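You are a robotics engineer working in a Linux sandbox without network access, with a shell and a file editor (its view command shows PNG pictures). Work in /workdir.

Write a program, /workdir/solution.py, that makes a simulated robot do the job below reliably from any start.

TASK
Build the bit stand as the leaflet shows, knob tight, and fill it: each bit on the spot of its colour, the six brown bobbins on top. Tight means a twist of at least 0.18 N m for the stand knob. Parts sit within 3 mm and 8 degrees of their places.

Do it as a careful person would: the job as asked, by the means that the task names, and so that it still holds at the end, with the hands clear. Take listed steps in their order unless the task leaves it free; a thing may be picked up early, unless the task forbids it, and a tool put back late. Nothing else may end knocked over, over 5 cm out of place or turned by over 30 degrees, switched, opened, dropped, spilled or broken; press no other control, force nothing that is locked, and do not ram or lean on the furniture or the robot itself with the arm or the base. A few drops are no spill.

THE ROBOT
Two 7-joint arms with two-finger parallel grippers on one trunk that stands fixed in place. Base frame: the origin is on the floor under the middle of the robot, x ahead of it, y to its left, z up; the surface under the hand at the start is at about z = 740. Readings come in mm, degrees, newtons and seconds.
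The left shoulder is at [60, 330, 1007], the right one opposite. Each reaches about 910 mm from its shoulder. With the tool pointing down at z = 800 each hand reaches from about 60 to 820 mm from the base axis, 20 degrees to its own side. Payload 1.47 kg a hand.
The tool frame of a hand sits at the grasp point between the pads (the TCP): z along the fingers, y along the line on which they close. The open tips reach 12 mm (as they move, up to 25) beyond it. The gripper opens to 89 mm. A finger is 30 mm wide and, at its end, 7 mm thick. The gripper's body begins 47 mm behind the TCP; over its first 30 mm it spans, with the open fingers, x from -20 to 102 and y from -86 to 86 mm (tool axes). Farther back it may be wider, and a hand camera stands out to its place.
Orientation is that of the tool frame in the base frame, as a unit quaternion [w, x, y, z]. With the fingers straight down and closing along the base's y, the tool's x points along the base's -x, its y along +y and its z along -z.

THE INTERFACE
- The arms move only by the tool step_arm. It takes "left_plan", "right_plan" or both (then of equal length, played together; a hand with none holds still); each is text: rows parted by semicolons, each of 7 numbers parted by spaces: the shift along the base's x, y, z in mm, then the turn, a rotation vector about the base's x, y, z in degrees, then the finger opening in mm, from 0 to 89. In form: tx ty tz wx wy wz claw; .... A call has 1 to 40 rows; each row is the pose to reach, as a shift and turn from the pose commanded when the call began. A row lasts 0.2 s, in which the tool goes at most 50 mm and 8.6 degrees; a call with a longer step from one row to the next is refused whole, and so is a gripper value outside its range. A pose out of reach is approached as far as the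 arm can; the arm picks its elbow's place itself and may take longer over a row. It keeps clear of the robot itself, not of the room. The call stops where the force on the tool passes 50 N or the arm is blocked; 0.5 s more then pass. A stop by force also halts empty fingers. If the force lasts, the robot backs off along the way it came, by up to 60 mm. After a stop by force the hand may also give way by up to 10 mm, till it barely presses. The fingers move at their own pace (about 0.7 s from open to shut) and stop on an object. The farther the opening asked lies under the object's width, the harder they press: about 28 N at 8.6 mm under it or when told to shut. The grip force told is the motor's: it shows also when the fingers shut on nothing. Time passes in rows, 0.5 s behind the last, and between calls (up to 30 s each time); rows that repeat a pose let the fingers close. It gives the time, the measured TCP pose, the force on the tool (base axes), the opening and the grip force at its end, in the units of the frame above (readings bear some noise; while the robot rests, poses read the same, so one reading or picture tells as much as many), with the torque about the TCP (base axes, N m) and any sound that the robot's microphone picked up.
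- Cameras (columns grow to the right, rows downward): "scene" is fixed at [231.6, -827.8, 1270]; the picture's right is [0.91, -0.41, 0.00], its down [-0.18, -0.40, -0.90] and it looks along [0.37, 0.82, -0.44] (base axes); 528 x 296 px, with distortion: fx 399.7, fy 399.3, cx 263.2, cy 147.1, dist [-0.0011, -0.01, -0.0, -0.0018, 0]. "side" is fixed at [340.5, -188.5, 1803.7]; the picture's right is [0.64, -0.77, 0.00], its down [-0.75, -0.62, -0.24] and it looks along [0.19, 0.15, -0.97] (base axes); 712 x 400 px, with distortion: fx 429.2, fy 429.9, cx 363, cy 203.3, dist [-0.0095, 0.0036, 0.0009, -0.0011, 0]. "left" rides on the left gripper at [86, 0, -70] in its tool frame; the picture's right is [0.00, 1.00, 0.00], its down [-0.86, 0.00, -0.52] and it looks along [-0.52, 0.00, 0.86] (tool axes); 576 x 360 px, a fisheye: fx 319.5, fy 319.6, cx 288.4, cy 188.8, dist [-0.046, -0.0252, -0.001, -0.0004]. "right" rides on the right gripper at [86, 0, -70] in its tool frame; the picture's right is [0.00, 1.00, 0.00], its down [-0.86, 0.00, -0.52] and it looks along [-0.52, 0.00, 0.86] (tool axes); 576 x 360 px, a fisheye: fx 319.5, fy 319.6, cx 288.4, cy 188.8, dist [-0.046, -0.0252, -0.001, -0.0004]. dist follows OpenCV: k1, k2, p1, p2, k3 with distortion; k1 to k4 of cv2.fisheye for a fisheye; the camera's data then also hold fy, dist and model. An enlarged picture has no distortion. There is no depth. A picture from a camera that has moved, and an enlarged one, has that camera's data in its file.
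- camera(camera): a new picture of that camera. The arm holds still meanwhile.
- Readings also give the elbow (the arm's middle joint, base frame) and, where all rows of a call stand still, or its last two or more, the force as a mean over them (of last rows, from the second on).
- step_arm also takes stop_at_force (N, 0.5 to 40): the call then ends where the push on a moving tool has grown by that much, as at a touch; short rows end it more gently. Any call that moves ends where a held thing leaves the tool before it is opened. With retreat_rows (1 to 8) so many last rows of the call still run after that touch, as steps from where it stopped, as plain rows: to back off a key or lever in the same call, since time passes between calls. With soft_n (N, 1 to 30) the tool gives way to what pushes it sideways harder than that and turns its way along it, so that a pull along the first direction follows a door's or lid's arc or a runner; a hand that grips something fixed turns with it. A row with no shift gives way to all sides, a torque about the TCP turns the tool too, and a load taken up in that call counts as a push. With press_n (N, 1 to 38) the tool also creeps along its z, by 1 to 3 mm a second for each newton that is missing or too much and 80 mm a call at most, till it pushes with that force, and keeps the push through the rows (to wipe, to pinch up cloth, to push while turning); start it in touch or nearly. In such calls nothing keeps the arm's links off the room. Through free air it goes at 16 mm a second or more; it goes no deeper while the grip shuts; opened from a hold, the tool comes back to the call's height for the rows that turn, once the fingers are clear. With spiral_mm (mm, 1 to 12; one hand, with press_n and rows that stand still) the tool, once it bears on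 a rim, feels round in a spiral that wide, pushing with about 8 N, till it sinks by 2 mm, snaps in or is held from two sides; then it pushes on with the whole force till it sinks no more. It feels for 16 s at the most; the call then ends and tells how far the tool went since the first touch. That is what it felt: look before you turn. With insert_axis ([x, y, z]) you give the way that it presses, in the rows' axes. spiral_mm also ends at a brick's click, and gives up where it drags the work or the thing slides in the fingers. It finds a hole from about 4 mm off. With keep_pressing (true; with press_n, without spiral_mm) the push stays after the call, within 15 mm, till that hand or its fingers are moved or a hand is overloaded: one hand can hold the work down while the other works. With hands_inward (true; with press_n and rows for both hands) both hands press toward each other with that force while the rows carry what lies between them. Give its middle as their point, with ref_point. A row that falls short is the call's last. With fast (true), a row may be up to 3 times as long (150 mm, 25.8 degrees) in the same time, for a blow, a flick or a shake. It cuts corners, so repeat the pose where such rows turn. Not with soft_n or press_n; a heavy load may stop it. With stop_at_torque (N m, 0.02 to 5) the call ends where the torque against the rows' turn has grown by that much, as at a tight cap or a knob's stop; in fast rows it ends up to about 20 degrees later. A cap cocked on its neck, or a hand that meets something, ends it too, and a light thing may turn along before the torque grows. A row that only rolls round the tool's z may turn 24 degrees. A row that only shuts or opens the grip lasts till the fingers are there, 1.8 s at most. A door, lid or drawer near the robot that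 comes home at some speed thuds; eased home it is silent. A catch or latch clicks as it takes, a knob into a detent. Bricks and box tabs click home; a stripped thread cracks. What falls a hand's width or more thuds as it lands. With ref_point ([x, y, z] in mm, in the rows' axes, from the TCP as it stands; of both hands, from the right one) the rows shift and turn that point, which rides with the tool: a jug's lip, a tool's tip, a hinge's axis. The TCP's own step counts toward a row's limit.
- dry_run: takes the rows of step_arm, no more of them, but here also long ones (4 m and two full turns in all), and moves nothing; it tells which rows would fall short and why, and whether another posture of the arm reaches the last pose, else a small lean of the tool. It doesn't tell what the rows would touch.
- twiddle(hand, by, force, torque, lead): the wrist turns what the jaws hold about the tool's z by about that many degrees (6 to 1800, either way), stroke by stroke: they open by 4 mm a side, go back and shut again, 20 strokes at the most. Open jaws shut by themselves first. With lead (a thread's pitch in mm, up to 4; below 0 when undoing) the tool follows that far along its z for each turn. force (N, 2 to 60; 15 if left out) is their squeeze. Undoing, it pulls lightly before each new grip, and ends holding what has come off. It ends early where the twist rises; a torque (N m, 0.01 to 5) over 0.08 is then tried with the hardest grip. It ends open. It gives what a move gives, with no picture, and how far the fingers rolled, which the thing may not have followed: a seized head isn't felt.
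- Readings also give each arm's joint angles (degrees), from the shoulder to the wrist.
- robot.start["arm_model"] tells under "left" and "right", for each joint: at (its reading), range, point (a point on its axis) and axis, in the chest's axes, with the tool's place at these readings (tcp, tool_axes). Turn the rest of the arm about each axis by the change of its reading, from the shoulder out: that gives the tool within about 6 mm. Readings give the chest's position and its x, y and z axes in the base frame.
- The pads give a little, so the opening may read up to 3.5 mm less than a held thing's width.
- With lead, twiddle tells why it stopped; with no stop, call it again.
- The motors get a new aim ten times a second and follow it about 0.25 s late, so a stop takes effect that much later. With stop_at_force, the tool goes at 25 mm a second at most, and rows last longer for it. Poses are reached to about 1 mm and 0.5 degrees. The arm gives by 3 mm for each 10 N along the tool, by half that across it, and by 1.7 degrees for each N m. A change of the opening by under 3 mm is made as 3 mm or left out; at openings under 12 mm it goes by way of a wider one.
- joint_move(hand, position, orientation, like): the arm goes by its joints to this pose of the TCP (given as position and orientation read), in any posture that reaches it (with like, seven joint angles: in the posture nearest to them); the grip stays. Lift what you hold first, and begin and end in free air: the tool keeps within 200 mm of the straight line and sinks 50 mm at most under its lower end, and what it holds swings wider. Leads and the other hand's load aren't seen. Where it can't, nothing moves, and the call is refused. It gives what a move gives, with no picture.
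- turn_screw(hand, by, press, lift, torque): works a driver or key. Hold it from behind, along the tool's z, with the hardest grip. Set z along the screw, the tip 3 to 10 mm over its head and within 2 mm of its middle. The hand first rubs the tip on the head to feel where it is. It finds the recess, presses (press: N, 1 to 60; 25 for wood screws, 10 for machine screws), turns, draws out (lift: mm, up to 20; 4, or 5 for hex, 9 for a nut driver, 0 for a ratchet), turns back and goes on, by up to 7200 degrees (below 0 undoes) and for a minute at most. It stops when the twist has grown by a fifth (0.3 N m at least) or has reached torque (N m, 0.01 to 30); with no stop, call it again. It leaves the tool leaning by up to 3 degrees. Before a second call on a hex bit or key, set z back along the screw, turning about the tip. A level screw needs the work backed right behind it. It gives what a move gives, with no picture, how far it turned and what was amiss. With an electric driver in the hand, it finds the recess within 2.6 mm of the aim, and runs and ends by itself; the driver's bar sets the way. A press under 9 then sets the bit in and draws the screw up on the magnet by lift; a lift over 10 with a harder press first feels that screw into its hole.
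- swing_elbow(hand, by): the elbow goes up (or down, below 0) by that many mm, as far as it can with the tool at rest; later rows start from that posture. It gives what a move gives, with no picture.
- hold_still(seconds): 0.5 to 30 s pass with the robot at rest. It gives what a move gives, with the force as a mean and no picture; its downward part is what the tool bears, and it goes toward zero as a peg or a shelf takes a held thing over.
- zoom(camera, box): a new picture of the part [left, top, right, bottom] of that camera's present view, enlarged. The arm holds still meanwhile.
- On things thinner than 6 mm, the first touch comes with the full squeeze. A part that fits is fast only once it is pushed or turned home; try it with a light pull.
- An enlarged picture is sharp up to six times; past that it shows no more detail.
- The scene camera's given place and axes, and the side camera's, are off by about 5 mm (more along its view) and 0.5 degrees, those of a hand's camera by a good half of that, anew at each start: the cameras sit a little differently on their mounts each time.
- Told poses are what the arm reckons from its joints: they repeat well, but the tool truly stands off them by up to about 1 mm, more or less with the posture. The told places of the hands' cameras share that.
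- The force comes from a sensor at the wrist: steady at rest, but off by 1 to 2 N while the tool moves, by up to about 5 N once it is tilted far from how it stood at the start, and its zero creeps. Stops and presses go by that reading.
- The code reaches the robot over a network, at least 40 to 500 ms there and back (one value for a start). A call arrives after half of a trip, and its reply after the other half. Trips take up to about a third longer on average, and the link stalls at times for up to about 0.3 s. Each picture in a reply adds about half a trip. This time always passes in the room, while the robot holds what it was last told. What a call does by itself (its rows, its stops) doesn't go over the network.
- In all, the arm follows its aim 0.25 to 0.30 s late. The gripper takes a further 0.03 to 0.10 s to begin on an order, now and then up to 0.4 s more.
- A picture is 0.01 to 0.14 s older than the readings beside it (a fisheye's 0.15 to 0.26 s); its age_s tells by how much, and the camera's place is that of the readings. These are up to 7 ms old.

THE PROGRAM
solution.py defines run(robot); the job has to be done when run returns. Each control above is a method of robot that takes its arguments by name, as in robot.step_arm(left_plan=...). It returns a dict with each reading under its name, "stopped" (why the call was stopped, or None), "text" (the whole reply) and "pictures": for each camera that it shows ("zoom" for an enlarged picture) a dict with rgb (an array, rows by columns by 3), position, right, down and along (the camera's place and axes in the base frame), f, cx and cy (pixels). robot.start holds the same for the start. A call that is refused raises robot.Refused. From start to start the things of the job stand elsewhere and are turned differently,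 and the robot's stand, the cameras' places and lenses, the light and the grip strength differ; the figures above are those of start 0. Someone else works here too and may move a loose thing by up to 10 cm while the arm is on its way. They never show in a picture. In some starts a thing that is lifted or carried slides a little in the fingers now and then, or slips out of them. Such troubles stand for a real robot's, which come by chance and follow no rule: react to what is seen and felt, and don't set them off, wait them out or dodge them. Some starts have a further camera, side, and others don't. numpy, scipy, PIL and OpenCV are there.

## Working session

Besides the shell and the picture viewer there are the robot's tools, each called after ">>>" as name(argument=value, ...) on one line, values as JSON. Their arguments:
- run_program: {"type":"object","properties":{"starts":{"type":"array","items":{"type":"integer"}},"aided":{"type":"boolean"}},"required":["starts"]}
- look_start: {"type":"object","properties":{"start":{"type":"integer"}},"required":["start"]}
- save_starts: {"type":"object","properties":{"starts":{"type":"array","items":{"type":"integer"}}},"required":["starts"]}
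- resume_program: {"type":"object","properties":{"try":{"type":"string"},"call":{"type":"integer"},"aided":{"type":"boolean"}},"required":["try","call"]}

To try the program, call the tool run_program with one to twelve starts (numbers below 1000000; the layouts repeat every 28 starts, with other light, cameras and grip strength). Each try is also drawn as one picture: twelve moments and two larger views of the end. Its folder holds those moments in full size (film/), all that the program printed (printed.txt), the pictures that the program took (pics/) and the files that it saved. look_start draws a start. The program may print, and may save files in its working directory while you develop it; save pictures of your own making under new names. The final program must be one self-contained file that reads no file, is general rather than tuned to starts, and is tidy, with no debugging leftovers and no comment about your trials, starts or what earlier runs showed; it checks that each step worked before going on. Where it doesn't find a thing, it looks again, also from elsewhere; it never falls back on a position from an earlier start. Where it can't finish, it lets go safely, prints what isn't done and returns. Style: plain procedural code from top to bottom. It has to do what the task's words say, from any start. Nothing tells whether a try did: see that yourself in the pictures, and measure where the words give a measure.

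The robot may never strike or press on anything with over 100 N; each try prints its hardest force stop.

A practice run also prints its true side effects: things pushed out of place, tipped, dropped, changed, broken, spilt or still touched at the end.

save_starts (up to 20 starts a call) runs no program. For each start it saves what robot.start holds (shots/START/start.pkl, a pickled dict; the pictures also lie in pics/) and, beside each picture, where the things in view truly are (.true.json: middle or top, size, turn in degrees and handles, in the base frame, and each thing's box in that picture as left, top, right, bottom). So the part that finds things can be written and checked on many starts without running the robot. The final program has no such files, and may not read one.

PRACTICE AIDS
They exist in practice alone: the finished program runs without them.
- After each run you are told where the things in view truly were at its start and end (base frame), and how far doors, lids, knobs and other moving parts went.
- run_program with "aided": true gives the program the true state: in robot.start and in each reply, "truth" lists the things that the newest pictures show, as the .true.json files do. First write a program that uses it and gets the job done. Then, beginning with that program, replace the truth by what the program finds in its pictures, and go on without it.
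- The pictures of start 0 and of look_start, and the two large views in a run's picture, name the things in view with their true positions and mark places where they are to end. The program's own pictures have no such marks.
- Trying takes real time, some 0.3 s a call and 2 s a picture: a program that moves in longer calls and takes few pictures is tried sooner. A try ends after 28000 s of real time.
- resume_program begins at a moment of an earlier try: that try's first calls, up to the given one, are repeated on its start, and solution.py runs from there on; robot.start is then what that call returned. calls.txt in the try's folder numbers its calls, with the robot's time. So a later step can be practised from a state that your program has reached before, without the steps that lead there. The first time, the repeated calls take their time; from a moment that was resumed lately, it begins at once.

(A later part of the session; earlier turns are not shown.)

```bash
cd /workdir && cat src/f_survey.py
```

```text
# ---------------------------------------------------------------- looking around

SURVEY = [(x, y) for xs, y in (((510, 730), -350), ((730, 510), -120), ((510, 730), 110), ((730, 510), 340)) for x in xs]
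OUTSKIRTS = [(400, -500), (620, -540), (380, -260), (380, -40), (380, 200), (400, 440), (620, 520)]


def peer(hand, target, span, aside=0.0, back=0.0):
    """A picture of the target from above, or from as near to that as the arm gets."""
    outward = unit(flat(target - shoulder(hand)))
    eye = at_height(target, 1085) + aside * np.cross(UP, outward) - back * outward
    choices = sorted(grid([0, 50, -50, 100, -100, 160, 230], [0, 60, -60, 120, -120]).reshape(-1, 2), key=length)
    p, R = map(np.array, zip(*[camera_pose(eye - retreat * outward, target, spin(roll) @ outward) for retreat, roll in choices]))
    p[:, 2] = np.maximum(p[:, 2], CRUISE)
    for i in np.flatnonzero(postures(hand, p, R)[1] > 12)[:1]:
        travel(hand, p[i], R[i])
        return look(hand, target, span)
    raise Setback("a place is out of sight")


def hand_for_view(point):
    """The hand that holds something; else the one on the side of this point, opened wide."""
    if rig.grip:
        return rig.grip.hand
    return open_wide("left" if point[1] > -10 else "right")


def open_wide(hand):
    if rig.claw[hand] < 80:
        rise(hand)
        set_claw(hand, 89)
    return hand


def overview(places, shift=(0, 0)):
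    views = []
    for place in places:
        target = at_height(np.r_[np.add(place, shift), 0], TABLE + 10)
        try:
            views.append(peer(hand_for_view(target), target, 285))
        except Setback as setback:
            print("skipping a view:", setback)
    return views


def stereo(target, span):
    hand = hand_for_view(target)
    return [peer(hand, target, span, aside + world.chance.normal(0, 25 * world.doubt), 25) for aside in (-70, 70)]


def calibrate_on_fingers(hand):
    """Finds how the camera sits from its pictures of the fingers; gives (view, points on the fingers, their pixels)."""
    peer(hand, np.array([520, 0.7 * shoulder(hand)[1], TABLE]), 100)
    marks = []
    for width in (24, 60):
        set_claw(hand, width)
        view = look(hand, placed(Record(p=pose(hand)[0], R=pose(hand)[1]), 8 * UP), width + 45)
        view.clear[:] = 1
        shape, p, R = finger_shape(opening(hand)), view.tcp, view.tool
        if not marks:
            p, R, _ = fit([view], shape, p, R, freedom((4, 4, 4), axes=R))
        p, R, score = fit([view], shape, p, R, freedom((1, 1, 1), (0.4, 0.4, 0.4), R))
        if score < 0.25:
            raise Setback(f"the {hand} camera does not show its fingers")
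        points = grid([-15, 15], [-width / 2, width / 2], [-10, 22]).reshape(-1, 3)
        marks.append((view, view.tcp + points @ view.tool.T, project(view, p + points @ R.T)))
        if len(marks) == 1:
            rig.offset[hand] = np.r_[(view.eye - p) @ R - CAMERA_AT, turn_between(CAMERA_AXES, R.T @ view.axes.T)]
    return marks


def calibrate_on_base(hand, finger_marks):
    """Refines how the camera sits with pictures of the base at three rolls of the wrist, and learns the wood's colour."""
    base, marks = world.base, []
    R = frame(0.4 * unit(flat(base.p - shoulder(hand))) - UP, UP)
    open_wide(hand)
    for roll in (0, 110, -110):
        travel(hand, base.p - 225 * R[:, 2], R @ spin(roll))
        view = look(hand, base.p, 180)
        seen, turned, score = fit([view], BASE_SHAPE, base.p, base.R, freedom((2.5, 2.5, 2.5), (0.3, 0.3, 0.7)))
        if score < 0.4:
            raise Setback("the base is not where it was")
        marks.append((view, project(view, seen + BASE_SOCKETS @ turned.T)))

    def misses(x):
        sockets = base.p + x[6:9] + BASE_SOCKETS @ (base.R @ spin(x[9])).T
        return np.concatenate([(project(mounted(view, x[:6]), sockets) - pixels).ravel() for view, pixels in marks]
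                              + [0.5 * (project(mounted(view, x[:6]), points) - pixels).ravel() for view, points, pixels in finger_marks])
    solution = least_squares(misses, np.r_[rig.offset[hand], np.zeros(4)])
    if np.sqrt(np.mean(solution.fun ** 2)) > 1.5:
        raise Setback(f"the {hand} camera's pictures do not agree")
    rig.offset[hand] = solution.x[:6]
    rig.wood[hand] = rig.wood[hand] + np.median(colours_at([mounted(view) for view, _ in marks], base.p + ring(35, 0)), 0)
    return base.p[2] + solution.x[8]


def get_bearings():
    """Calibrates both hand cameras and maps the table."""
    finger_marks = {hand: calibrate_on_fingers(hand) for hand in HANDS}
    views = overview(SURVEY, world.chance.normal(0, 40 * world.doubt, 2))
    find_base(views, TABLE + MAT_THICKNESS + BASE_THICKNESS, 3)
    top = np.mean([calibrate_on_base(hand, finger_marks[hand]) for hand in reversed(HANDS)])
    views = [mounted(view) for view in views]
    find_base(views, top, 0.3)
    find_furnishings(views)
    take_stock(views)


def job_of(kind):
    return next(job for job in world.jobs if job.kind == kind)


def seat_of(job):
    """The job's part as it is to sit on the stand, with its pose in the frame of the robot."""
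    return out_of(world.base.p, world.base.R, job)


def fitted():
    return [seat_of(job) for job in world.jobs if job.done]


def turn_tier(R):
    """Notes how the tier is turned on the base; the bobbins' seats turn with it."""
    change = spin(wrap(azimuth(R[:, 0]) - azimuth(seat_of(job_of("tier")).R[:, 0]), 60))
    for job in world.jobs:
        if job.kind in ("tier", "brown"):
            job.p, job.R = change @ job.p, change @ job.R


def find_stand():
    """Finds the base anew around its last place, or else anywhere on the table; gives the views that show it."""
    top = world.base.p[2]
    try:
        views = stereo(world.base.p, 320)
        find_base(views, top, 0)
    except Setback:
        views = overview(SURVEY, world.chance.normal(0, 30, 2))
        find_base(views, top, 0)
    if job_of("tier").done:
        above_it = [body for part in fitted() if part.step > job_of("tier").step for body in bodies(part)]
        tier = refit(views, seat_of(job_of("tier")), freedom((0.5, 0.5, 0.5), (0, 0, 10)), above_it)
        if tier.score > 0.45:
            turn_tier(tier.R)
    world.stand_known = True
    return views


def take_stock(views):
    """Replaces what was known of the loose parts in these views by what they show; trusts a guess less where it has failed before."""
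    wanted, spots = {job.kind for job in world.jobs if not job.done}, placed(world.base, BASE_SOCKETS + 5 * UP)
    seen = [part for part in detect(views, wanted) if length(part.p - spots).min() > 9
            and not any(same_place(part, done) for done in fitted() if done.kind == part.kind)]
    for part in seen:
        z, radius = np.vstack(PROFILES[part.kind]).T
        core = placed(part, np.outer(z, UP))
        gap = np.min(core[:, 2] - radius * length(flat(part.R[:, 2])) - ground(core))
        part.p = part.p - UP * gap * (-7 < gap < 2.5)
        part.trust = part.score - 0.04 * sum(kind == part.kind and length(flat(part.p - p)) < 10 for kind, p in world.misses)
    unseen = [part for part in world.parts if not showing_whole(views, part.p, 25) and not any(same_place(part, new) for new in seen)]
    world.parts = sorted(seen + unseen, key=lambda part: -part.trust)
    return sorted(seen, key=lambda part: -part.trust)


def loose_parts():
    """The surest guesses, as many of each kind as are neither fitted nor held."""
    left = [job.kind for job in world.jobs if not job.done]
    counts = {kind: left.count(kind) - bool(rig.grip and rig.grip.kind == kind) for kind in left}
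    return [part for kind, count in counts.items() for part in [part for part in world.parts if part.kind == kind][:count]]


def forget(part):
    world.parts = [known for known in world.parts if known is not part]


def locate(kind):
    """Finds a loose part of this kind and measures its pose; searches ever wider if it is not where it was."""
    searches, tries = [(SURVEY, 40), (OUTSKIRTS, 20)], 0
    while True:
        least = (0.54 if len(searches) == 2 else 0.51) - 0.03 * world.doubt
        guess = next((part for part in loose_parts() if part.kind == kind and (part.trust > least or len(searches) < 2)), None)
        if guess and tries < 4 and (world.last_seen is None or length(flat(guess.p - world.last_seen)) < 50):
            world.last_seen, tries = None, tries + 1
            for part in take_stock(stereo(guess.p - 10 * flat(guess.R[:, 2]), 150)):
                if part.kind == kind and part.score > least and length(flat(part.p - guess.p)) < 40:
                    world.parts.sort(key=lambda known: known is not part)
                    return part
            forget(guess)
            world.misses.append((kind, guess.p))
            if guess.trust > 0.58:
                world.last_seen = guess.p
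        elif world.last_seen is not None:
            around, world.last_seen = world.last_seen, None
            take_stock(stereo(at_height(around, world.table), 290))
        elif searches:
            (places, scatter), tries = searches.pop(0), 0
            take_stock(overview(places, world.chance.normal(0, scatter, 2)))
        else:
            raise Setback(f"no loose {kind} part is in sight")
```

```bash
cd /workdir && cat src/g_plan.py
```

```text
# ---------------------------------------------------------------- what the hand must keep clear of

FINGER_BOXES = np.array([  # from and to along the tool's x, y (outward from the pad) and z
    [-16, 16, 0, 7, -15.5, 25], [-8, 8, 7, 14, -15.5, 17], [-15, 15, 2, 18, -47, -15], [-8, 8, 2, 31, -47, -18], [-9, 9, 2, 52, -60, -34]])
BODY_BOXES = np.array([
    [-26, 26, 0, 54, -80, -45], [-41, 41, 0, 58, -290, -78], [-56, -30, 0, 16, -120, -77], [73, 118, 0, 18, -106, -58], [38, 93, 0, 18, -125, -85]])
FINGER_GAP = 2.5  # on each side of a part while the hand is open
STAND_OFF = 130.0  # from which the hand comes in to hold the base
SIGHTING = 42.0  # height of a bit's tip over its socket when that is first sighted


def skin(profile, centre=(0, 0), spacing=4.0):
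    """Points all over the flank of a turned body."""
    heights, radii = np.transpose(profile)
    levels = np.linspace(heights[0], heights[-1], int(np.ptp(heights) / spacing) + 2)
    return np.vstack([ring(r, z, centre, int(2 * np.pi * r / spacing) + 2) for z, r in zip(levels, np.interp(levels, heights, radii))])


def posts_skin(feet):
    return np.vstack([skin([(foot[2] + 6, 4.9), (foot[2] + SOCKET_HEIGHT, 4.9)], foot, 6.5) for foot in feet])


def slab_rim(size, spacing):
    points = grid(*(np.linspace(-side / 2, side / 2, int(side / spacing)) for side in size), [0]).reshape(-1, 3)
    return points[(np.abs(points[:, :2]) >= np.array(size) / 2).any(1)]


SKINS = {kind: [skin(profile) for profile in profiles] for kind, profiles in PROFILES.items()}
SKINS["tier"][0] = np.vstack([ring(45, -46, count=50), ring(45, -35, count=70), posts_skin(TIER_SOCKETS - 46 * UP)]
                             + [ring(radius, -35, count=radius) for radius in range(15, 42, 6)])
BASE_SKIN = np.vstack([ring(BASE_RADIUS, -1, count=140), posts_skin(BASE_SOCKETS), skin([(0, 4), (ROD_HEIGHT, 4)])])
LEAFLET_SKIN = grid(np.r_[0:40:8, 40:298:16], np.linspace(-210, 210, 43), [3]).reshape(-1, 3)


def obstacles(without=None):
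    """Points on everything near the table. Beyond the mat's ends there may be clutter, except right around the part left out."""
    clutter = placed(world.mat, grid(np.arange(-260, 200, 18), np.r_[-560:-400:18, 416:580:18], [20, 42]).reshape(-1, 3))
    points = [clutter if without is None else clutter[length(flat(clutter - without.p)) > 60]]
    points += [placed(world.base, BASE_SKIN), placed(world.mat, slab_rim(MAT_SIZE, 8))]
    points += [placed(rack, np.vstack([slab_rim(rack.size, 5), posts_skin(rack.posts)])) for rack in world.racks]
    points += [snag + ring(20, 0) for snag in world.snags]
    points += [placed(part, np.vstack(SKINS[part.kind])) for part in fitted() + loose_parts() if part is not without]
    if world.leaflet:
        points.append(placed(world.leaflet, LEAFLET_SKIN))
    return np.vstack(points)


def hand_boxes(width):
    """The hand as boxes on one side of its middle, with the fingers anywhere from open to shut on this width."""
    fingers = FINGER_BOXES + np.array([0, 0, width / 2, width / 2 + FINGER_GAP, 0, 0])
    return np.vstack([fingers, BODY_BOXES]).reshape(-1, 3, 2)


def ground_gap(p, R, width):
    """For rows of tool poses, how far the hand stays above the ground."""
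    boxes = hand_boxes(width)
    tips = [(side * (12 + 4 * np.sin(a)), y, 21 + 4 * np.cos(a)) for side in (-1, 1) for y in boxes[0, 1] for a in (0, 0.52, 1.05, 1.57)]
    points = np.vstack([tips] + [grid(*box).reshape(-1, 3) for box in boxes[1:]])
    points = np.vstack([points, points * [1, -1, 1]])
    points = p[:, None] + points @ R.transpose(0, 2, 1)
    gaps = points[..., 2] - world.base.p[2]
    low = gaps < 5
    gaps[low] = points[low, 2] - ground(points[low])
    return gaps.min(1)


def air_merit(p, R, width, points):
    """For rows of tool poses, 0 to 3 by how far the hand stays from these points as it comes down; minus infinity if it grazes one."""
    gaps = np.full(len(p), 6.0)
    for box in hand_boxes(width):
        corners = p[:, None] + grid(box[0], [-box[1, 1], box[1, 1]], box[2]).reshape(-1, 3) @ R.transpose(0, 2, 1)
        near = points[(points > corners.min((0, 1)) - 6).all(1) & (points < corners.max((0, 1)) + [6, 6, 40]).all(1)]
        rows = np.flatnonzero(gaps > 0)
        local = ((near - p[rows, None]) @ R[rows]).astype(np.float32)
        for lift in (0, 11, 22, 35):
            x, y, z = np.moveaxis(local - lift * R[rows, None, 2].astype(np.float32), 2, 0)
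            squares = sum(np.maximum(np.abs(v - np.float32(ends.mean())) - np.float32(np.ptp(ends) / 2), 0) ** 2
                          for v, ends in zip((x, np.abs(y), z), box))
            gaps[rows] = np.minimum(gaps[rows], np.sqrt(squares.min(1, initial=36)))
    repeats = sum((length(flat(p - there)) < 40) * np.maximum(R[:, :, 2] @ tool[:, 2] - 0.8, 0) for there, tool in world.bumps)
    return np.where(gaps > 0.6, 3 * np.sqrt(gaps / 6) - 20 * repeats, -np.inf)


def reach_merit(hand, p, R):
    """For rows of tool poses, 0 to 2 by how freely the arm gets there from cruising height; minus infinity where it cannot."""
    if len(p) == 0:
        return np.zeros(0)
    joints, spare = postures(hand, np.vstack([p, above(hand, p, R)]), np.vstack([R, R]))
    spare = spare.reshape(2, -1).min(0)
    smooth = np.abs(joints[:len(p)] - joints[len(p):]).max(1) < 75
    bent = np.minimum(np.abs(joints[:len(p), 5]), 15) / 15  # a straight wrist makes small moves unsteady
    return np.where((spare > 8) & smooth, np.minimum(spare, 25) / 25 + bent, -np.inf)


def pose_merit(hand, p, R, width, points, fall):
    """For rows of tool poses, how well the open hand fits there, if need be this much higher; minus infinity where it does not."""
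    lift = np.maximum(1 - ground_gap(p, R, width), 0)
    p = p + np.outer(lift, UP)
    merit = np.where((R[:, 2, 2] < -0.35) & (lift <= fall), 0, -np.inf)
    rows = np.flatnonzero(merit == 0)
    merit[rows] = reach_merit(hand, p[rows], R[rows])
    for rows in np.array_split(np.flatnonzero(merit >= 0), np.sum(merit >= 0) // 60 + 1):
        if len(rows):
            merit[rows] += air_merit(p[rows], R[rows], width, points)
    return merit - lift / 3, p


# ---------------------------------------------------------------- choosing grips and places
# A grip is the pose of a part in the tool's frame. At a lean of 0 the tool points down the part's axis;
# at a lean above 0 the part's lower end points to the camera's side.

FITTING_LEANS = {"spacer": (25, 30, 35), "tier": (0, 10, 20), "knob": (0,)} | {colour: (20, 25, 30, 35) for colour in HEADS}
CARRYING_LEANS = np.arange(-165, 181, 15)
PAD_SPOTS = grid([-13, -11, -9, -6, 0, 6, 9, 11, 13], [0], [22, 21, 20, 18.5, 17, 14]).reshape(-1, 3)
FITTING_SPOTS = {"spacer": PAD_SPOTS[PAD_SPOTS[:, 0] < -5],  # the rod must pass behind the hand
                 "knob": PAD_SPOTS[PAD_SPOTS[:, 0] == 0]}  # the wrist must turn about its axis
SHANK_SPOTS = PAD_SPOTS[(np.abs(PAD_SPOTS).sum(1) < 32) & (PAD_SPOTS[:, 2] < 22)]  # a thin shank slips off the pads' corners
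SHANK_STATIONS = (-12, -19, -27)
ROLLS = np.r_[0:360:15, -7.5, 7.5, -22.5, 22.5, 172.5, 187.5, 157.5, 202.5]


def grip_of(kind, lean, spot=(-11, 0, 18.5), station=0.0):
    """The grip in which the pads' spot bears on the part this far above its waist."""
    R = turn([0, 180 + lean, 0])
    return Record(kind=kind, p=spot - station * R[:, 2], R=R, lean=lean, station=station, width=2 * SHANK if station else girth(kind))


def tool_poses(p, R, grip):
    """The tool poses that hold the gripped part at rows of poses."""
    R = R @ grip.R.T
    return p - R @ grip.p, R


def grasps(hand, part, leans, stations=(0.0,), spots=PAD_SPOTS):
    """The ways to pick the part up, as (merit, grip, tool position, tool rotation); the best one for each lean and station."""
    ends = (1, -1) if part.kind == "spacer" else (1,)
    rolls = np.vstack([frame(end * part.R[:, 2], [1e-3, 2e-4, -1]) @ spin(ROLLS) for end in ends])
    others, found = obstacles(without=part), []
    for station in stations:
        own = SKINS[part.kind][1 if station else 0] if station or part.kind == "tier" else np.empty((0, 3))
        points = np.vstack([others, placed(part, own)])
        grips, R = zip(*[(grip, roll @ grip.R.T) for grip in (grip_of(part.kind, lean, 17 * UP, station) for lean in leans) for roll in rolls])
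        R, touch = np.array(R), part.p + station * part.R[:, 2]
        reach = np.where((R[:, 2, 2] < -0.4) & (np.abs(R[:, 2, 1]) < 0.55), 0, -np.inf)
        reach[reach == 0] = reach_merit(hand, touch - R[reach == 0] @ (17 * UP), R[reach == 0])
        for lean in leans:
            rows = [i for i, grip in enumerate(grips) if grip.lean == lean and reach[i] >= 0]
            i, k = grid(rows, range(len(spots))).reshape(-1, 2).astype(int).T
            p = touch - np.einsum("nij,nj->ni", R[i], spots[k])
            overlap = np.minimum(np.array([15, 23.5]) - np.abs(spots[k][:, ::2]), 9)
            merit = reach[i] - np.sum(6 / overlap, 1) - 2 * np.abs(R[i, 2, 1]) - 1.5 * (station != 0) + world.chance.normal(0, world.doubt, len(i))
            rows = np.flatnonzero(ground_gap(p, R[i], grips[0].width) > 0.6)
            if len(rows):
                merit = merit[rows] + air_merit(p[rows], R[i[rows]], grips[0].width, points)
                best = rows[merit.argmax()]
                if merit.max() > -np.inf:
                    found.append((merit.max(), grip_of(part.kind, lean, spots[k[best]], station), p[best], R[i[best]]))
    return found


def best_fitting(hand, job, grip, without=None):
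    """The best way to hold the gripped part in its place on the stand, as (merit, tool position, tool rotation)."""
    seat = seat_of(job)
    angles = np.arange(0, 360, 5)
    p, R = tool_poses(seat.p, seat.R @ spin(angles), grip)
    points = obstacles(without)
    merit, p = pose_merit(hand, p, R, grip.width, points, 10)
    lift = ROD_HEIGHT - SEATS[job.kind] + 20 if job.kind in SEATS else SOCKET_HEIGHT + SIGHTING
    merit -= 5 * (postures(hand, p + lift * UP, R)[1] < 3)
    if job.kind == "tier":
        merit += 2 * (angles % 60 == 0)
    if job.kind in HEADS:
        mouth = mouth_of(seat)
        high = points[points[:, 2] > mouth[2] + 5] - mouth
        sight = unit(p + R @ CAMERA_AT - mouth)
        misses = np.sqrt(np.maximum(length(high) ** 2 - np.maximum(sight @ high.T, 0) ** 2, 0)).min(1, initial=8)
        merit += 3 * (misses / 8 - 1) - 6 * (misses < 4)  # the socket is to be in sight,
        merit += 3 * np.minimum(np.abs(R[:, 1, 1]) - 0.7, 0)  # and the bit from the side as well
    return merit.max(), p[merit.argmax()], R[merit.argmax()]


def free_spots(part):
    """Some roomy spots on and before the mat, the best first, with their merits; those near the part count for more."""
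    points = obstacles(without=part)
    spots = placed(world.mat, grid(np.arange(-235, 126, 30), np.arange(-270, 271, 30), [0]).reshape(-1, 3))
    room = np.array([length(flat(points - spot)).min() for spot in spots]) - (part.kind == "tier") * 30
    free = (room > 42) & (ground(spots) < world.mat.p[2] + 1)
    spots, merit = spots[free], np.minimum(room[free], 60) / 30 - length(flat(spots[free] - part.p)) / 300
    chosen = []
    for i in np.argsort(-merit):
        if len(chosen) < 8 and all(length(spots[i] - spots[k]) > 70 for k in chosen):
            chosen.append(i)
    if not chosen:
        raise Setback("there is no free place to put a part down")
    return spots[chosen], merit[chosen]


def resting_places(part, hands):
    """Free places and poses in which the part is easy to pick up anew with one of these hands, as rows of (merit, p, R)."""
    points, (spots, merit) = obstacles(without=part), free_spots(part)
    angles = np.arange(0, 360, 20)
    attitudes = [(frame(heading(angles), UP), 30, 0)] * (part.kind != "tier")
    attitudes += [(spin(angles), FITTING_LEANS[part.kind][0], 3)] * (part.kind in SEATS)
    places = []
    for R, lean, bonus in attitudes:
        i, k = grid(range(len(spots)), range(len(R))).reshape(-1, 2).astype(int).T
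        p = at_height(spots[i], (ground(spots[i]) + depth_below(part.kind, R[k, :, 2]))[:, None])
        grip = grip_of(part.kind, lean)
        ease = np.max([pose_merit(hand, *tool_poses(p, R[k] @ spin(180), grip), grip.width, points, 2)[0] for hand in hands], 0)
        if bonus:
            ease = np.repeat(ease.reshape(-1, len(R)).max(1), len(R))
        total = merit[i] + ease + bonus
        places += [(total[n], p[n], R[k[n]] @ spin(roll)) for n in np.argsort(-total)[:40] if total[n] > -np.inf for roll in (0, 180)]
    if not places:
        raise Setback("there is no free place to put a part down")
    return tuple(map(np.array, zip(*places)))


def best_resting(hand, places, grip, without=None):
    """The best way to put the gripped part down, as (merit, tool position, tool rotation)."""
    grip = changed(grip, R=frame(grip.R[:, 2], np.cross([0, 1, 0], grip.R[:, 2])))
    p, R = tool_poses(places[1], places[2], grip)
    merit, p = pose_merit(hand, p, R, grip.width, obstacles(without), 15)
    merit += places[0]
    return merit.max(), p[merit.argmax()], R[merit.argmax()]


def best_of(choices):
    """Of choices that begin with their merit, the rest of the best feasible one, or None."""
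    best = max(choices, key=lambda choice: choice[0], default=[-np.inf])
    return best[1:] if best[0] > -np.inf else None


def plan_fitting(part, job):
    """The hands that can fit the part, and the best grasp that serves for that as it lies, if any."""
    hands, choices = set(), []
    for hand in HANDS:
        merits = {lean: best_fitting(hand, job, grip_of(part.kind, lean, (-9 * (lean > 0), 0, 17)), part)[0] for lean in FITTING_LEANS[part.kind]}
        leans = [lean for lean, merit in merits.items() if merit > -np.inf]
        if leans:
            hands.add((max(merits.values()), hand))
            choices += [(merit + best_fitting(hand, job, grip, part)[0], hand, grip, p, R)
                        for merit, grip, p, R in grasps(hand, part, leans, spots=FITTING_SPOTS.get(part.kind, PAD_SPOTS))]
    if not hands:
        raise Setback(f"no hand can reach the place of the {job.name}")
    return [hand for merit, hand in hands if merit > max(hands)[0] - 1.5], best_of(choices)


def carrying_grasps(part, by_shank):
    """The grasps of both hands that will do to move the part, as (merit, hand, grip, tool position, tool rotation), the best first."""
    where = (SHANK_STATIONS, SHANK_SPOTS) if by_shank else ()
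    choices = [(merit, hand, *rest) for hand in HANDS for merit, *rest in grasps(hand, part, CARRYING_LEANS, *where)]
    return sorted(choices, key=lambda choice: -choice[0])


def plan_shifting(part, places):
    """The best grasp with which the part can be put down in one of these places, if any; by a bit's shank if its head is hemmed in."""
    rated = []
    for by_shank in range(1 + (part.kind in HEADS)):
        choices = carrying_grasps(part, by_shank)
        for merit, hand, grip, p, R in choices[:20]:
            ease = best_resting(hand, places, grip, part)[0]
            if ease > -np.inf:
                rated.append((merit + ease, hand, grip, p, R))
            if len(rated) >= 8 and part.kind in HEADS:
                break
        if rated and choices and choices[0][0] > -1:
            break
    return best_of(rated)


def shut_hand_at(points, R):
    """For rows of tool rotations, the tool positions that put the lowest place of the shut fingers on these points."""
    tips = np.vstack([points for points, _ in finger_shape(0)]) @ R.transpose(0, 2, 1)
    lowest = tips[..., 2:] < tips[..., 2:].min(1, keepdims=True) + 0.5
    return points - np.sum(tips * lowest, 1) / lowest.sum(1)


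def plan_steadying(hand):
    """The tool pose from which the shut fingers can press on the rim of the base, clear of the other hand as it turns the knob."""
    angle, lean, roll = grid(np.arange(18, 360, 36), [45, 53, 60], [0, 90, 180, 270]).reshape(-1, 3).T
    outward = heading(angle) @ world.base.R.T
    R = frame(-outward * np.tan(np.radians(lean))[:, None] - UP, UP) @ spin(roll)
    p = shut_hand_at(world.base.p + (BASE_RADIUS - 8) * outward + 6 * UP, R)
    swept = pose(other(hand))[0] + skin([(-35, 45), (15, 50), (20, 85), (40, 85), (45, 130), (130, 130), (300, 90)], spacing=12)
    merit = pose_merit(hand, p, R, 0, np.vstack([obstacles(), swept]), 0)[0] + reach_merit(hand, p - STAND_OFF * R[:, :, 2], R)
    merit += 5 * outward @ unit([-0.3, side_of(hand), 0])
    if merit.max() == -np.inf:
        raise Setback("the base cannot be held")
    return p[merit.argmax()], R[merit.argmax()]


def ways_out(part, others):
    """The best few pushes that take a part's head past these points to a less crowded place, as (merit, direction, distance)."""
    floor = part.p[2] - depth_below(part.kind, part.R[:, 2])
    near = others[(others[:, 2] > floor + 3) & (others[:, 2] < floor + 40)]
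    steps, found = np.arange(0, 440, 6), []
    for way in heading(azimuth(world.mat.R[:, 0]) + np.arange(0, 360, 15)):
        path = part.p + np.outer(steps, way)
        gaps = length(near[:, :2] - path[:, None, :2]) - girth(part.kind) / 2
        passable = np.cumprod((gaps.min(1) > min(gaps[0].min(), 1) - 3.5) & (ground(path) <= max(floor + 3, ground(part.p))))
        crowding = 0.01 + np.sum(np.maximum(1 - gaps / 20, 0) ** 2, 1)
        relief = passable * (1 - crowding / crowding[0])
        merit = np.where(relief > 0.35, 8 * relief - steps / 50, -np.inf)
        if merit.max() > -np.inf:
            found.append((merit.max() + world.chance.normal(0, world.doubt), way, min(steps[merit.argmax()], 90)))
    return sorted(found, key=lambda push: -push[0])[:8]


def plan_shove(part):
    """A stroke of the shut fingers that frees a hemmed-in part, as (hand, start, rotation, stroke)."""
    others, own, head = obstacles(without=part), placed(part, np.vstack(SKINS[part.kind])), placed(part, SKINS[part.kind][-1])
    low, high = head[:, 2].min() + 2.5, head[:, 2].max() - 2.5
    lean, sideways, roll, aside = grid([-15, 0, 20], [-40, -25, 0, 25, 40], [0, 90, 180, 270], [-5, 0, 5]).reshape(-1, 4).T
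    choices = []
    for gain, way, distance in ways_out(part, others):
        axes = np.array([way, np.cross(UP, way)])
        R = frame(np.tan(np.radians([lean, sideways])).T @ axes - UP, way) @ spin(roll)
        behind = part.p + np.c_[((head - part.p) @ way).min() - 4 - np.where(roll % 180, 12, 18), aside] @ axes
        p, stroke = shut_hand_at(at_height(behind, low), R), (distance + 8) * way
        for hand in HANDS:
            merit, raised = pose_merit(hand, p, R, 0, np.vstack([others, own]), high - low)
            for share in np.linspace(0, 1, 2 + distance // 30)[1:]:
                rows = np.flatnonzero(merit > -np.inf)
                if len(rows):
                    merit[rows] = np.minimum(merit[rows], pose_merit(hand, raised[rows] + share * stroke, R[rows], 0, others, 0.5)[0])
            merit -= 3 * (raised - p)[:, 2] / (high - low) + np.abs(aside) / 5 + (roll % 180 == 0)
            choices.append((merit.max() + gain, hand, raised[merit.argmax()], R[merit.argmax()], stroke))
    return best_of(choices)
```

```bash
cd /workdir && cat src/h_act.py
```

```text
# ---------------------------------------------------------------- picking up and putting down

HOVER = 32.0  # height above a grasp from which the part is measured once more
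KNOB_TORQUE = 0.26  # N m
AIMS = (-0.6, -0.6, -0.6, -2.0, 0.8, -1.3, 0.1)  # beyond a socket's middle, along the line of sight, for one push after another


def aligned(R, axis, wanted):
    """The rotation R, turned by the least amount that brings the axis onto the wanted one."""
    return Rotation.align_vectors([wanted], [axis])[0].as_matrix() @ R


def angle_between(one, another):
    return np.degrees(np.arccos(np.clip(one @ another, -1, 1)))


def look_at(hand, part):
    middle = part.p - 16 * part.R[:, 2] * (part.kind not in ("spacer", "knob"))
    return look(hand, middle, 130 if part.kind == "tier" else 72)


def ready(hand, width):
    rise(hand)
    set_claw(hand, width)


def hover_over(part, hand, grip, p, R):
    """Brings the open hand over a grasp and measures the part from there."""
    ready(hand, grip.width + 2 * FINGER_GAP)
    travel(hand, p + HOVER * UP, R)
    if (R @ grip.R)[:, 2] @ part.R[:, 2] < 0:
        part = changed(part, R=part.R @ turn([180, 0, 0]))
    view, seen = look_at(hand, part), part
    for leeway in (2.5, 1):
        tilts = freedom(turns=(leeway, leeway, leeway * (part.kind == "tier")), axes=seen.R)
        seen = refit([view], seen, np.vstack([freedom((leeway, leeway, 0)), tilts]))
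    if seen.score < 0.4 or length(seen.p - part.p) > 10:
        raise Setback(f"the {part.kind} part is not where it was")
    return seen


def take_hold(part, hand, grip):
    """From just above the part: lowers the hand around it and grips it."""
    R = pose(hand)[1]
    R = aligned(R, R @ grip.R[:, 2], part.R[:, 2])
    p = part.p - R @ grip.p
    glide(hand, p + HOVER * UP, R)
    feel_down(hand, pose(hand)[0][2] - p[2])
    held = within(*pose(hand), part)
    if not on_pads(held.p + grip.station * held.R[:, 2]) or pose(hand)[0][2] > p[2] + 5:
        bump(hand)
    held.p[1] = -grip.station * held.R[1, 2]
    set_claw(hand, 0)
    rig.grip = changed(grip, hand=hand, p=held.p, R=held.R)


def on_pads(point):
    return abs(point[0]) < 15.5 and point[2] < 24


def pick(part, hand, grip):
    take_hold(part, hand, grip)
    nudge(hand, 50 * UP)
    check_grip()


def held_part(view=None):
    return out_of(*((view.tcp, view.tool) if view else pose(rig.grip.hand)), rig.grip)


def lower_end(part):
    return part.p - WAIST[part.kind] * part.R[:, 2]


def mouth_of(seat):
    return lower_end(seat) + (SOCKET_HEIGHT - SOCKET_FLOOR) * UP


def held_tip():
    return lower_end(held_part())


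def still_held():
    return opening(rig.grip.hand) > rig.grip.width - 7


def side_view():
    """The parked hand's view of the held part, lined up by the holding fingers, and the finger that stands before the part."""
    hand = rig.grip.hand
    p, R = pose(hand)
    view = look(open_wide(other(hand)), p + 20 * R[:, 2], 120, wait=0)
    facing = R[:, 1] @ unit(view.eye - p)
    far, near = [points for points, _ in finger_shape(opening(hand))[2:]][::1 if facing > 0 else -1]
    seen, _, score = fit([view], [(far, 1), (near, 2)], p, R, freedom((3, 3, 0), axes=frame(p - view.eye)))
    if abs(facing) > 0.4 and score > 0.35:
        return changed(view, eye=view.eye + p - seen), near @ R.T + p
    return None, None


def check_grip(view=None, side=None, finger=None):
    """Makes sure that the part is still in the fingers, and measures how it sits there.
    The hand's own view tells little along its line of sight; for that there is the side view."""
    grip = rig.grip
    if not still_held():
        raise Setback(f"the {grip.kind} part is not in the fingers")
    view = view or look_at(grip.hand, held_part())
    part, shape = held_part(view), None
    if not grip.station and grip.kind in HEADS:
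        limit = np.array([99, opening(grip.hand) / 2, 99])  # the pads sink into the head
        shape = [((np.clip(placed(grip, points), -limit, limit) - grip.p) @ grip.R, rank) for points, rank in SHAPES[grip.kind]]
    tilts = freedom(turns=(3, 1, 3), axes=view.tool)
    seen = refit([view], part, np.vstack([freedom((1.2, 1.2, 0), axes=frame(part.p - view.eye)), tilts]), shape=shape)
    slid = refit([view], part, across_sight(view, part, 3.5, 9, 3), shape=shape)
    if slid.score > seen.score + 0.12:
        seen = slid
    if seen.score < 0.3:
        raise Setback(f"the {grip.kind} part is not to be seen in the fingers")
    if side:
        turned = refit([side], seen, freedom((1.5, 0, 1.5), (0, 6, 0), view.tool), [finger])
        both = refit([view, side], turned, freedom((1, 0.5, 1), (1, 1, 1), view.tool), [finger], shape)
        if turned.score > 0.35 and both.score > seen.score - 0.1:
            seen = both
    held = within(view.tcp, view.tool, seen)
    rig.grip = changed(grip, p=held.p, R=held.R)


def sight_tip(views):
    """Finds the end of the held bit's shank by the edges that two views have in common there, and tilts the grip to suit."""
    grip, ends = rig.grip, np.arange(-3, 3.01, 0.1)

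    def clarity(spots, normals):
        marks = []
        for view in views:
            part = held_part(view)
            axes = frame(lower_end(part) - view.eye, -part.R[:, 2])[:, :2].T
            points = lower_end(part) + (spots + ends[:, None, None] * [1, 0]) @ axes
            jump = length(np.subtract(*(seen_at(view, points + step * normals @ axes) for step in (0.3, -0.3))))
            marks.append(jump / (jump + 0.1))
        return np.sqrt(np.prod(marks, 0))

    def flanks(start, end):
        left, right = (clarity(np.linspace([start, k * SHANK], [end, k * SHANK], 9), np.array([0, k])).mean(1) for k in (-1, 1))
        return np.sqrt(left * right)
    around = heading(np.arange(-60, 61, 20))[:, :2]
    cap = np.exp(np.log(clarity(1.4 * around - [1.15, 0], around) + 0.03).mean(1))
    merit = cap + flanks(-2.6, -1) - 0.6 * flanks(0.6, 2.2) - 0.015 * ends ** 2
    surplus, sight = ends[merit.argmax()], unit(lower_end(grip) - CAMERA_AT)
    if merit.max() > 1.05 and abs(surplus) > 0.35:
        tilt = np.degrees(surplus / WAIST[grip.kind] / max(-sight @ grip.R[:, 2], 0.4))
        rig.grip = changed(grip, R=turn(tilt * unit(np.cross(grip.R[:, 2], sight))) @ grip.R)


def release():
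    """Opens the fingers a little; gives the part as it was let go."""
    part = held_part()
    rig.grip, world.last_seen = None, part.p
    set_claw(part.hand, part.width + 2 * FINGER_GAP)
    return part


def put_down(hands):
    """Lays the held part on a free place, so that one of these hands can pick it up for fitting."""
    hand = rig.grip.hand
    for _ in range(3):
        merit, p, R = best_resting(hand, resting_places(held_part(), hands), rig.grip)
        if merit == -np.inf:
            break
        try:
            travel(hand, p + 15 * UP, R)
            if feel_down(hand, 17, force=2) > 7:
                part = release()
                world.parts.insert(0, Record(kind=part.kind, p=part.p, R=part.R, trust=0.9))
                return rise(hand)
        except Surprise:
            find_stand()
        world.snags.append(p + R @ rig.grip.p)
    raise Setback(f"the {rig.grip.kind} part cannot be put down as it is held")


def shove(part, hand, p, R, stroke):
    ready(hand, 0)
    travel(hand, p, R)
    play(hand, rows_to(hand, p + stroke, stride=4), stop_at_force=4)
    world.last_seen = part.p = part.p + flat(pose(hand)[0] - p) - 6 * unit(stroke)
    nudge(hand, -3 * unit(stroke))
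    rise(hand)


def let_go():
    """After a setback: sets down what a hand may still hold, and takes the hands up."""
    rig.busy = None
    if rig.grip and still_held():
        hand = rig.grip.hand
        try:
            put_down(HANDS)
        except Setback as setback:
            print("setting it down as it is:", setback)
    if rig.grip and still_held():
        try:
            travel(hand, at_height(free_spots(held_part())[0][0], world.table + 130), pose(hand)[1])
        except Setback as setback:
            print("setting it down right here:", setback)
        feel_down(hand, pose(hand)[0][2] - world.table - 15, force=2)
        release()
    if rig.grip:
        world.last_seen, rig.grip = pose(rig.grip.hand)[0], None
    for hand in sorted(HANDS, key=lambda hand: -pose(hand)[0][2]):
        rise(hand)


# ---------------------------------------------------------------- fitting parts to the stand

def upright_at(point, R, tolerance=0.0):
    """The tool pose, near the rotation R, that holds the part upright with its lower end at this point."""
    axis = R @ rig.grip.R[:, 2]
    if angle_between(axis, UP) > tolerance:
        R = aligned(R, axis, UP)
    return point - R @ lower_end(rig.grip), R


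def steer(point, **options):
    """Takes the held part's lower end to a point nearby."""
    hand = rig.grip.hand
    p, R = upright_at(point, pose(hand)[1], 1.5)
    if length(turn_between(pose(hand)[1], R)) > 10:
        raise Surprise(f"the {rig.grip.kind} part has turned in the fingers")
    glide(hand, p, R, **options)


def screens_in(view, but=None):
    parts = [part for part in fitted() if part.kind != but] + ([held_part(view)] if rig.grip else [])
    return [body for part in parts for body in bodies(part)] + [placed(world.base, ROD_SHAPE[0][0])]


def sight_stand(views, on_tier, base):
    """The base's pose from these views of its sockets or of the tier's, near the given pose."""
    mount, shape = base, BASE_SHAPE
    if on_tier:
        mount, shape = out_of(base.p, base.R, job_of("tier")), SHAPES["tier"]
    p, R, score = fit(views, shape, mount.p, mount.R, freedom((2, 2, 0.8), (0, 0, 1.2)), screens_in(views[-1], "tier" if on_tier else None))
    if score < 0.35:
        raise Surprise("the stand is not where it was")
    base = out_of(p, R, within(mount.p, mount.R, base))
    base.R = spin(azimuth(base.R[:, 0]))
    world.base = changed(base, p=at_height(base.p, world.base.p[2]))
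    return base


def sight_mouth(view, mouth):
    """A socket's mouth as the view shows it near the given place, or None if it is hidden."""
    ways = freedom((0.7, 0.7, 0), axes=frame(mouth - view.eye))
    screens = bodies(held_part(view)) + [body for part in fitted() for body in bodies(part)
                                         if part.kind in HEADS and length(flat(part.p - view.eye)) < length(flat(mouth - view.eye))]
    mouth, _, score = fit([view], socket_shape(-SOCKET_HEIGHT * UP), mouth, np.eye(3), ways, screens, (1, 0.3))
    return mouth if score > 0.45 else None


def sight_socket(job):
    """From high over the socket: brings the held bit's tip just over its mouth; gives that mouth and the way in which it is seen."""
    hand, on_tier = rig.grip.hand, job.kind == "brown"
    first = look(hand, mouth_of(seat_of(job)) + 25 * UP, 150)
    check_grip(first, *side_view())
    base = sight_stand([first], on_tier, world.base)
    steer(placed(base, mouth_of(job)) + 6 * UP, stop_at_force=4)
    view = look(hand, placed(base, mouth_of(job)) + 18 * UP, 80)
    check_grip(view)
    sight_tip([first, view])
    expected = placed(sight_stand([first, view], on_tier, base), mouth_of(job))
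    mouth = sight_mouth(view, expected)
    mouth = expected if mouth is None else mouth
    return mouth, (mouth - view.eye) / length(flat(mouth - view.eye))


def push_in(mouth):
    """Lowers the bit slowly and yieldingly, so that the socket's funnel can guide it; tells how far its tip got below the mouth."""
    sunk = (mouth - held_tip())[2]
    for _ in range(4):
        depth, stride = (9, 0.4) if sunk < 5 else (19, 1.2)
        gain = feel_down(rig.grip.hand, depth - sunk, force=9, stride=stride, soft_n=1.5)
        sunk = (mouth - held_tip())[2]
        if not 0.8 < sunk < SOCKET_HEIGHT - 0.5 or gain < 0.3:
            break
    return sunk


def beside_socket(mouth):
    """Whether the held bit is seen to pass behind the socket's far rim or before its brass wall."""
    view = look(rig.grip.hand, mouth, 50)
    mouth = sight_mouth(view, mouth)
    if mouth is None:
        return False
    sight = (mouth - view.eye) / length(flat(mouth - view.eye))

    def strips(asides, heights):
        return seen_at(view, mouth + grid(asides, heights) @ np.array([np.cross(UP, sight), UP]))
    rim = np.arange(-1.5 * sight[2], 0.5 - 4.9 * sight[2], 0.1)
    crossing = length((strips([-0.4, 0, 0.4], rim + 0.25) - strips([-0.4, 0, 0.4], rim - 0.25)).mean(0)).max()
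    left, middle, right = tint(view, strips([-2.8, 0, 2.8], np.arange(-8, -3.4, 0.5)))[..., 1].mean(1)
    return min(left, right) < -0.35 and (crossing > 0.45 or middle > min(left, right) + 0.35)


def insert_bit(job, R):
    """Steers the held bit's tip over its socket by sight and pushes it home; gives its seat as it was sighted.
    After a miss, the height at which the tip struck tells how far it is off along the line of sight."""
    hand, amends = rig.grip.hand, 0.0
    travel(hand, *upright_at(mouth_of(seat_of(job)) + SIGHTING * UP, R))
    for aim in AIMS:
        mouth, sight = sight_socket(job)
        if length(flat(mouth - held_tip())) < 2.5:
            for _ in range(2):
                if length(flat(mouth + (aim + amends) * sight - held_tip())) > 0.6:
                    steer(mouth + (aim + amends) * flat(sight) + 4 * UP)
            sunk = push_in(mouth)
            if sunk > 5 and not beside_socket(mouth):
                return changed(job, p=mouth - mouth_of(job) + job.p, R=np.eye(3))
            surplus = sunk - SOCKET_HEIGHT * (sunk > 5)
            amends = np.clip(surplus / -sight[2], -2.5, 2.5) * (abs(surplus) < 2.2)
        nudge(hand, (mouth + SIGHTING * UP - held_tip())[2] * UP)
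    raise Setback(f"the {job.name} does not go into its socket")


def find_rod(job, R):
    """Sights the top of the rod from two sides, past the held part; gives where it is."""
    hand, top = rig.grip.hand, world.base.p + ROD_HEIGHT * UP
    p, R = upright_at(top + 22 * UP, R)
    stations = p - unit(flat(R[:, 0])) * (55 if job.kind == "tier" else 10) + np.outer([-50, -25, 0, 25, 50], R[:, 1])
    stations = stations[postures(hand, stations, np.array([R] * 5))[1] > 5][:4]
    if len(stations) < 2:
        raise Setback("the rod cannot be sighted from here")
    travel(hand, stations[0], R)
    views = [look(hand, top - 25 * UP, 90)]
    glide(hand, stations[-1], R)
    views.append(look(hand, top - 25 * UP, 90))
    parts = [changed(part, p=part.p - world.base.p) for part in fitted() if part.kind in SEATS]
    shape = ROD_SHAPE + [(body, 4) for part in parts for body in bodies(part)[:2]]
    foot, _, score = fit(views, shape, world.base.p, np.eye(3), freedom((2.5, 2.5, 1)), bodies(held_part(views[-1])))
    if score < 0.35:
        raise Surprise("the stand is not where it was")
    world.base.p = at_height(foot, world.base.p[2])
    return foot + ROD_HEIGHT * UP


def set_on_rod(job, R):
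    """Brings the held part's hole down over the top of the rod; gives where that top is."""
    top = find_rod(job, R)
    steer(top + 15 * UP)
    check_grip()
    steer(top + 6 * UP)
    if length(flat(top - held_tip())) > 0.5:
        steer(top + 5 * UP)
    feel_down(rig.grip.hand, 20)
    return top


def slide_down_rod(job, R):
    hand, top = rig.grip.hand, set_on_rod(job, R)
    if (top - held_tip())[2] < 5:
        play(hand, np.zeros((2, 6)), press_n=8, spiral_mm=5, insert_axis=[0, 0, -1])
    if (top - held_tip())[2] < 5:
        raise Surprise(f"the {job.name} does not go onto the rod")
    seat = changed(job, p=top - ROD_HEIGHT * UP + job.p, R=held_part().R)
    feel_down(hand, (held_part().p - seat.p)[2] + 2, force=6, soft_n=4)
    return seat


def run_down(hand, seat):
    """Turns the knob till it stands its torque without giving any more; tells whether it came to that."""
    rig.grip = None
    for _ in range(7):
        reply = command("twiddle", hand=hand, by=1800, force=15, torque=KNOB_TORQUE, lead=THREAD_PITCH)
        rig.claw[hand], seat.p = opening(hand), at_height(pose(hand)[0], seat.p[2])
        if "torque" not in (reply["stopped"] or ""):
            knob = opening(hand) > girth("knob") and seen_in_seat([look_at(hand, seat)], seat)
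            if not knob:
                raise Surprise("the knob is not on the rod")
            nudge(hand, np.clip((knob.p - pose(hand)[0])[2] + 13, -5, 0) * UP)
        elif abs(reply["fingers rolled"]) < 10:
            return True
    return False


def tighten(job, seat):
    """Screws the gripped knob tight while the other hand holds the base."""
    hand, helper = rig.grip.hand, other(rig.grip.hand)
    p, R = plan_steadying(helper)
    rig.busy = hand
    ready(helper, 0)
    travel(helper, p - STAND_OFF * R[:, 2], R)
    try:
        glide(helper, p, stop_at_force=4)
        feel_down(helper, 10)
        play(helper, np.zeros((4, 6)), press_n=14, insert_axis=[0, 0, -1], keep_pressing=True)
        world.stand_known = False
        job.tight = run_down(hand, seat)
    finally:
        nudge(helper, 6 * UP)
        glide(helper, p - STAND_OFF * R[:, 2])
        park(helper)
        rig.busy = None


def screw_on_knob(job, R):
    seat = changed(job, p=set_on_rod(job, R) - ROD_HEIGHT * UP + job.p, R=np.eye(3))
    if abs(rig.grip.p[0]) > 1.5:
        knob = release()
        take_hold(knob, knob.hand, grip_of("knob", 0, 17 * UP))
    tighten(job, seat)
    return seat


def seen_in_seat(views, seat, highest=10):
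    """The part as the views show it at its seat or up to this much above, or None if it is not there."""
    ways = np.vstack([freedom((0.6, 0.6, 2.5)), freedom(turns=(1.5, 1.5, 5 * (seat.kind == "tier")))])
    screens = [solid([(-1, 4.9), (SOCKET_HEIGHT, 4.9)]) + lower_end(seat)] * (seat.kind in HEADS)
    screens += [body for part in fitted() if part.step > max(seat.step, 1) for body in bodies(part)]
    fits = [refit(views, changed(seat, p=seat.p + lift * UP), ways, screens) for lift in np.arange(0, highest + 1, 5)]
    seen = max(fits, key=lambda part: part.score)
    borne_out = seen.score > 0.53 or (seen.score > 0.44 and (seat.kind == "tier" or mean_credit(views, seen) > 0.38))
    return seen if borne_out and length(flat(seen.p - seat.p)) < 3 and seen.p[2] > seat.p[2] - 4 else None


def inspect(job):
    """Looks from above whether the job's part is at or above its seat."""
    seat = seat_of(job)
    highest = ROD_HEIGHT - SEATS[job.kind] if job.kind in SEATS else SOCKET_HEIGHT
    return seen_in_seat(stereo(seat.p, 170), seat, highest)


def accept(job, seen, seat):
    """Counts the job as done if its part was seen right down in its seat."""
    job.done = bool(seen) and seen.p[2] < seat.p[2] + 2 and (job.kind != "knob" or job.tight)
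    if job.done:
        world.last_seen = None
        if job.kind == "tier":
            turn_tier(seen.R)
    return job.done


def leave_in_seat(job, seat, hand):
    """Lets go of the part and looks whether it sits in its place."""
    if rig.grip:
        release()
    nudge(hand, 25 * UP)
    seen = seen_in_seat([look_at(hand, seat)], seat)
    rise(hand)
    if not accept(job, seen, seat):
        raise Surprise(f"the {job.name} is not right in its place")


def press_home(job, part, hand, grip):
    """Grips a part that stands high in its place, or a knob that is not tight, and finishes the work."""
    seat = changed(job, p=at_height(part.p, seat_of(job).p[2]), R=part.R)
    take_hold(part, hand, grip)
    try:
        if job.kind == "knob":
            tighten(job, seat)
        else:
            feel_down(hand, (part.p - seat.p)[2] + 7, force=min(9 + 3 * job.setbacks, 20), soft_n=3)
    finally:
        if rig.grip:
            release()
    leave_in_seat(job, seat, hand)


def fit_part(job):
    """Puts the held part in its place on the stand."""
    hand = rig.grip.hand
    way = {"spacer": slide_down_rod, "tier": slide_down_rod, "knob": screw_on_knob}.get(job.kind, insert_bit)
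    for attempts_left in (2, 1, 0):
        merit, _, R = best_fitting(hand, job, rig.grip)
        if merit == -np.inf:
            raise Setback(f"the {job.name} cannot be fitted as it is held")
        job.tried = True
        try:
            seat = way(job, R)
        except Surprise as surprise:
            if not (attempts_left and rig.grip):
                raise
            print(f"{job.name}: {surprise}")
            find_stand()
        else:
            return leave_in_seat(job, seat, hand)
```

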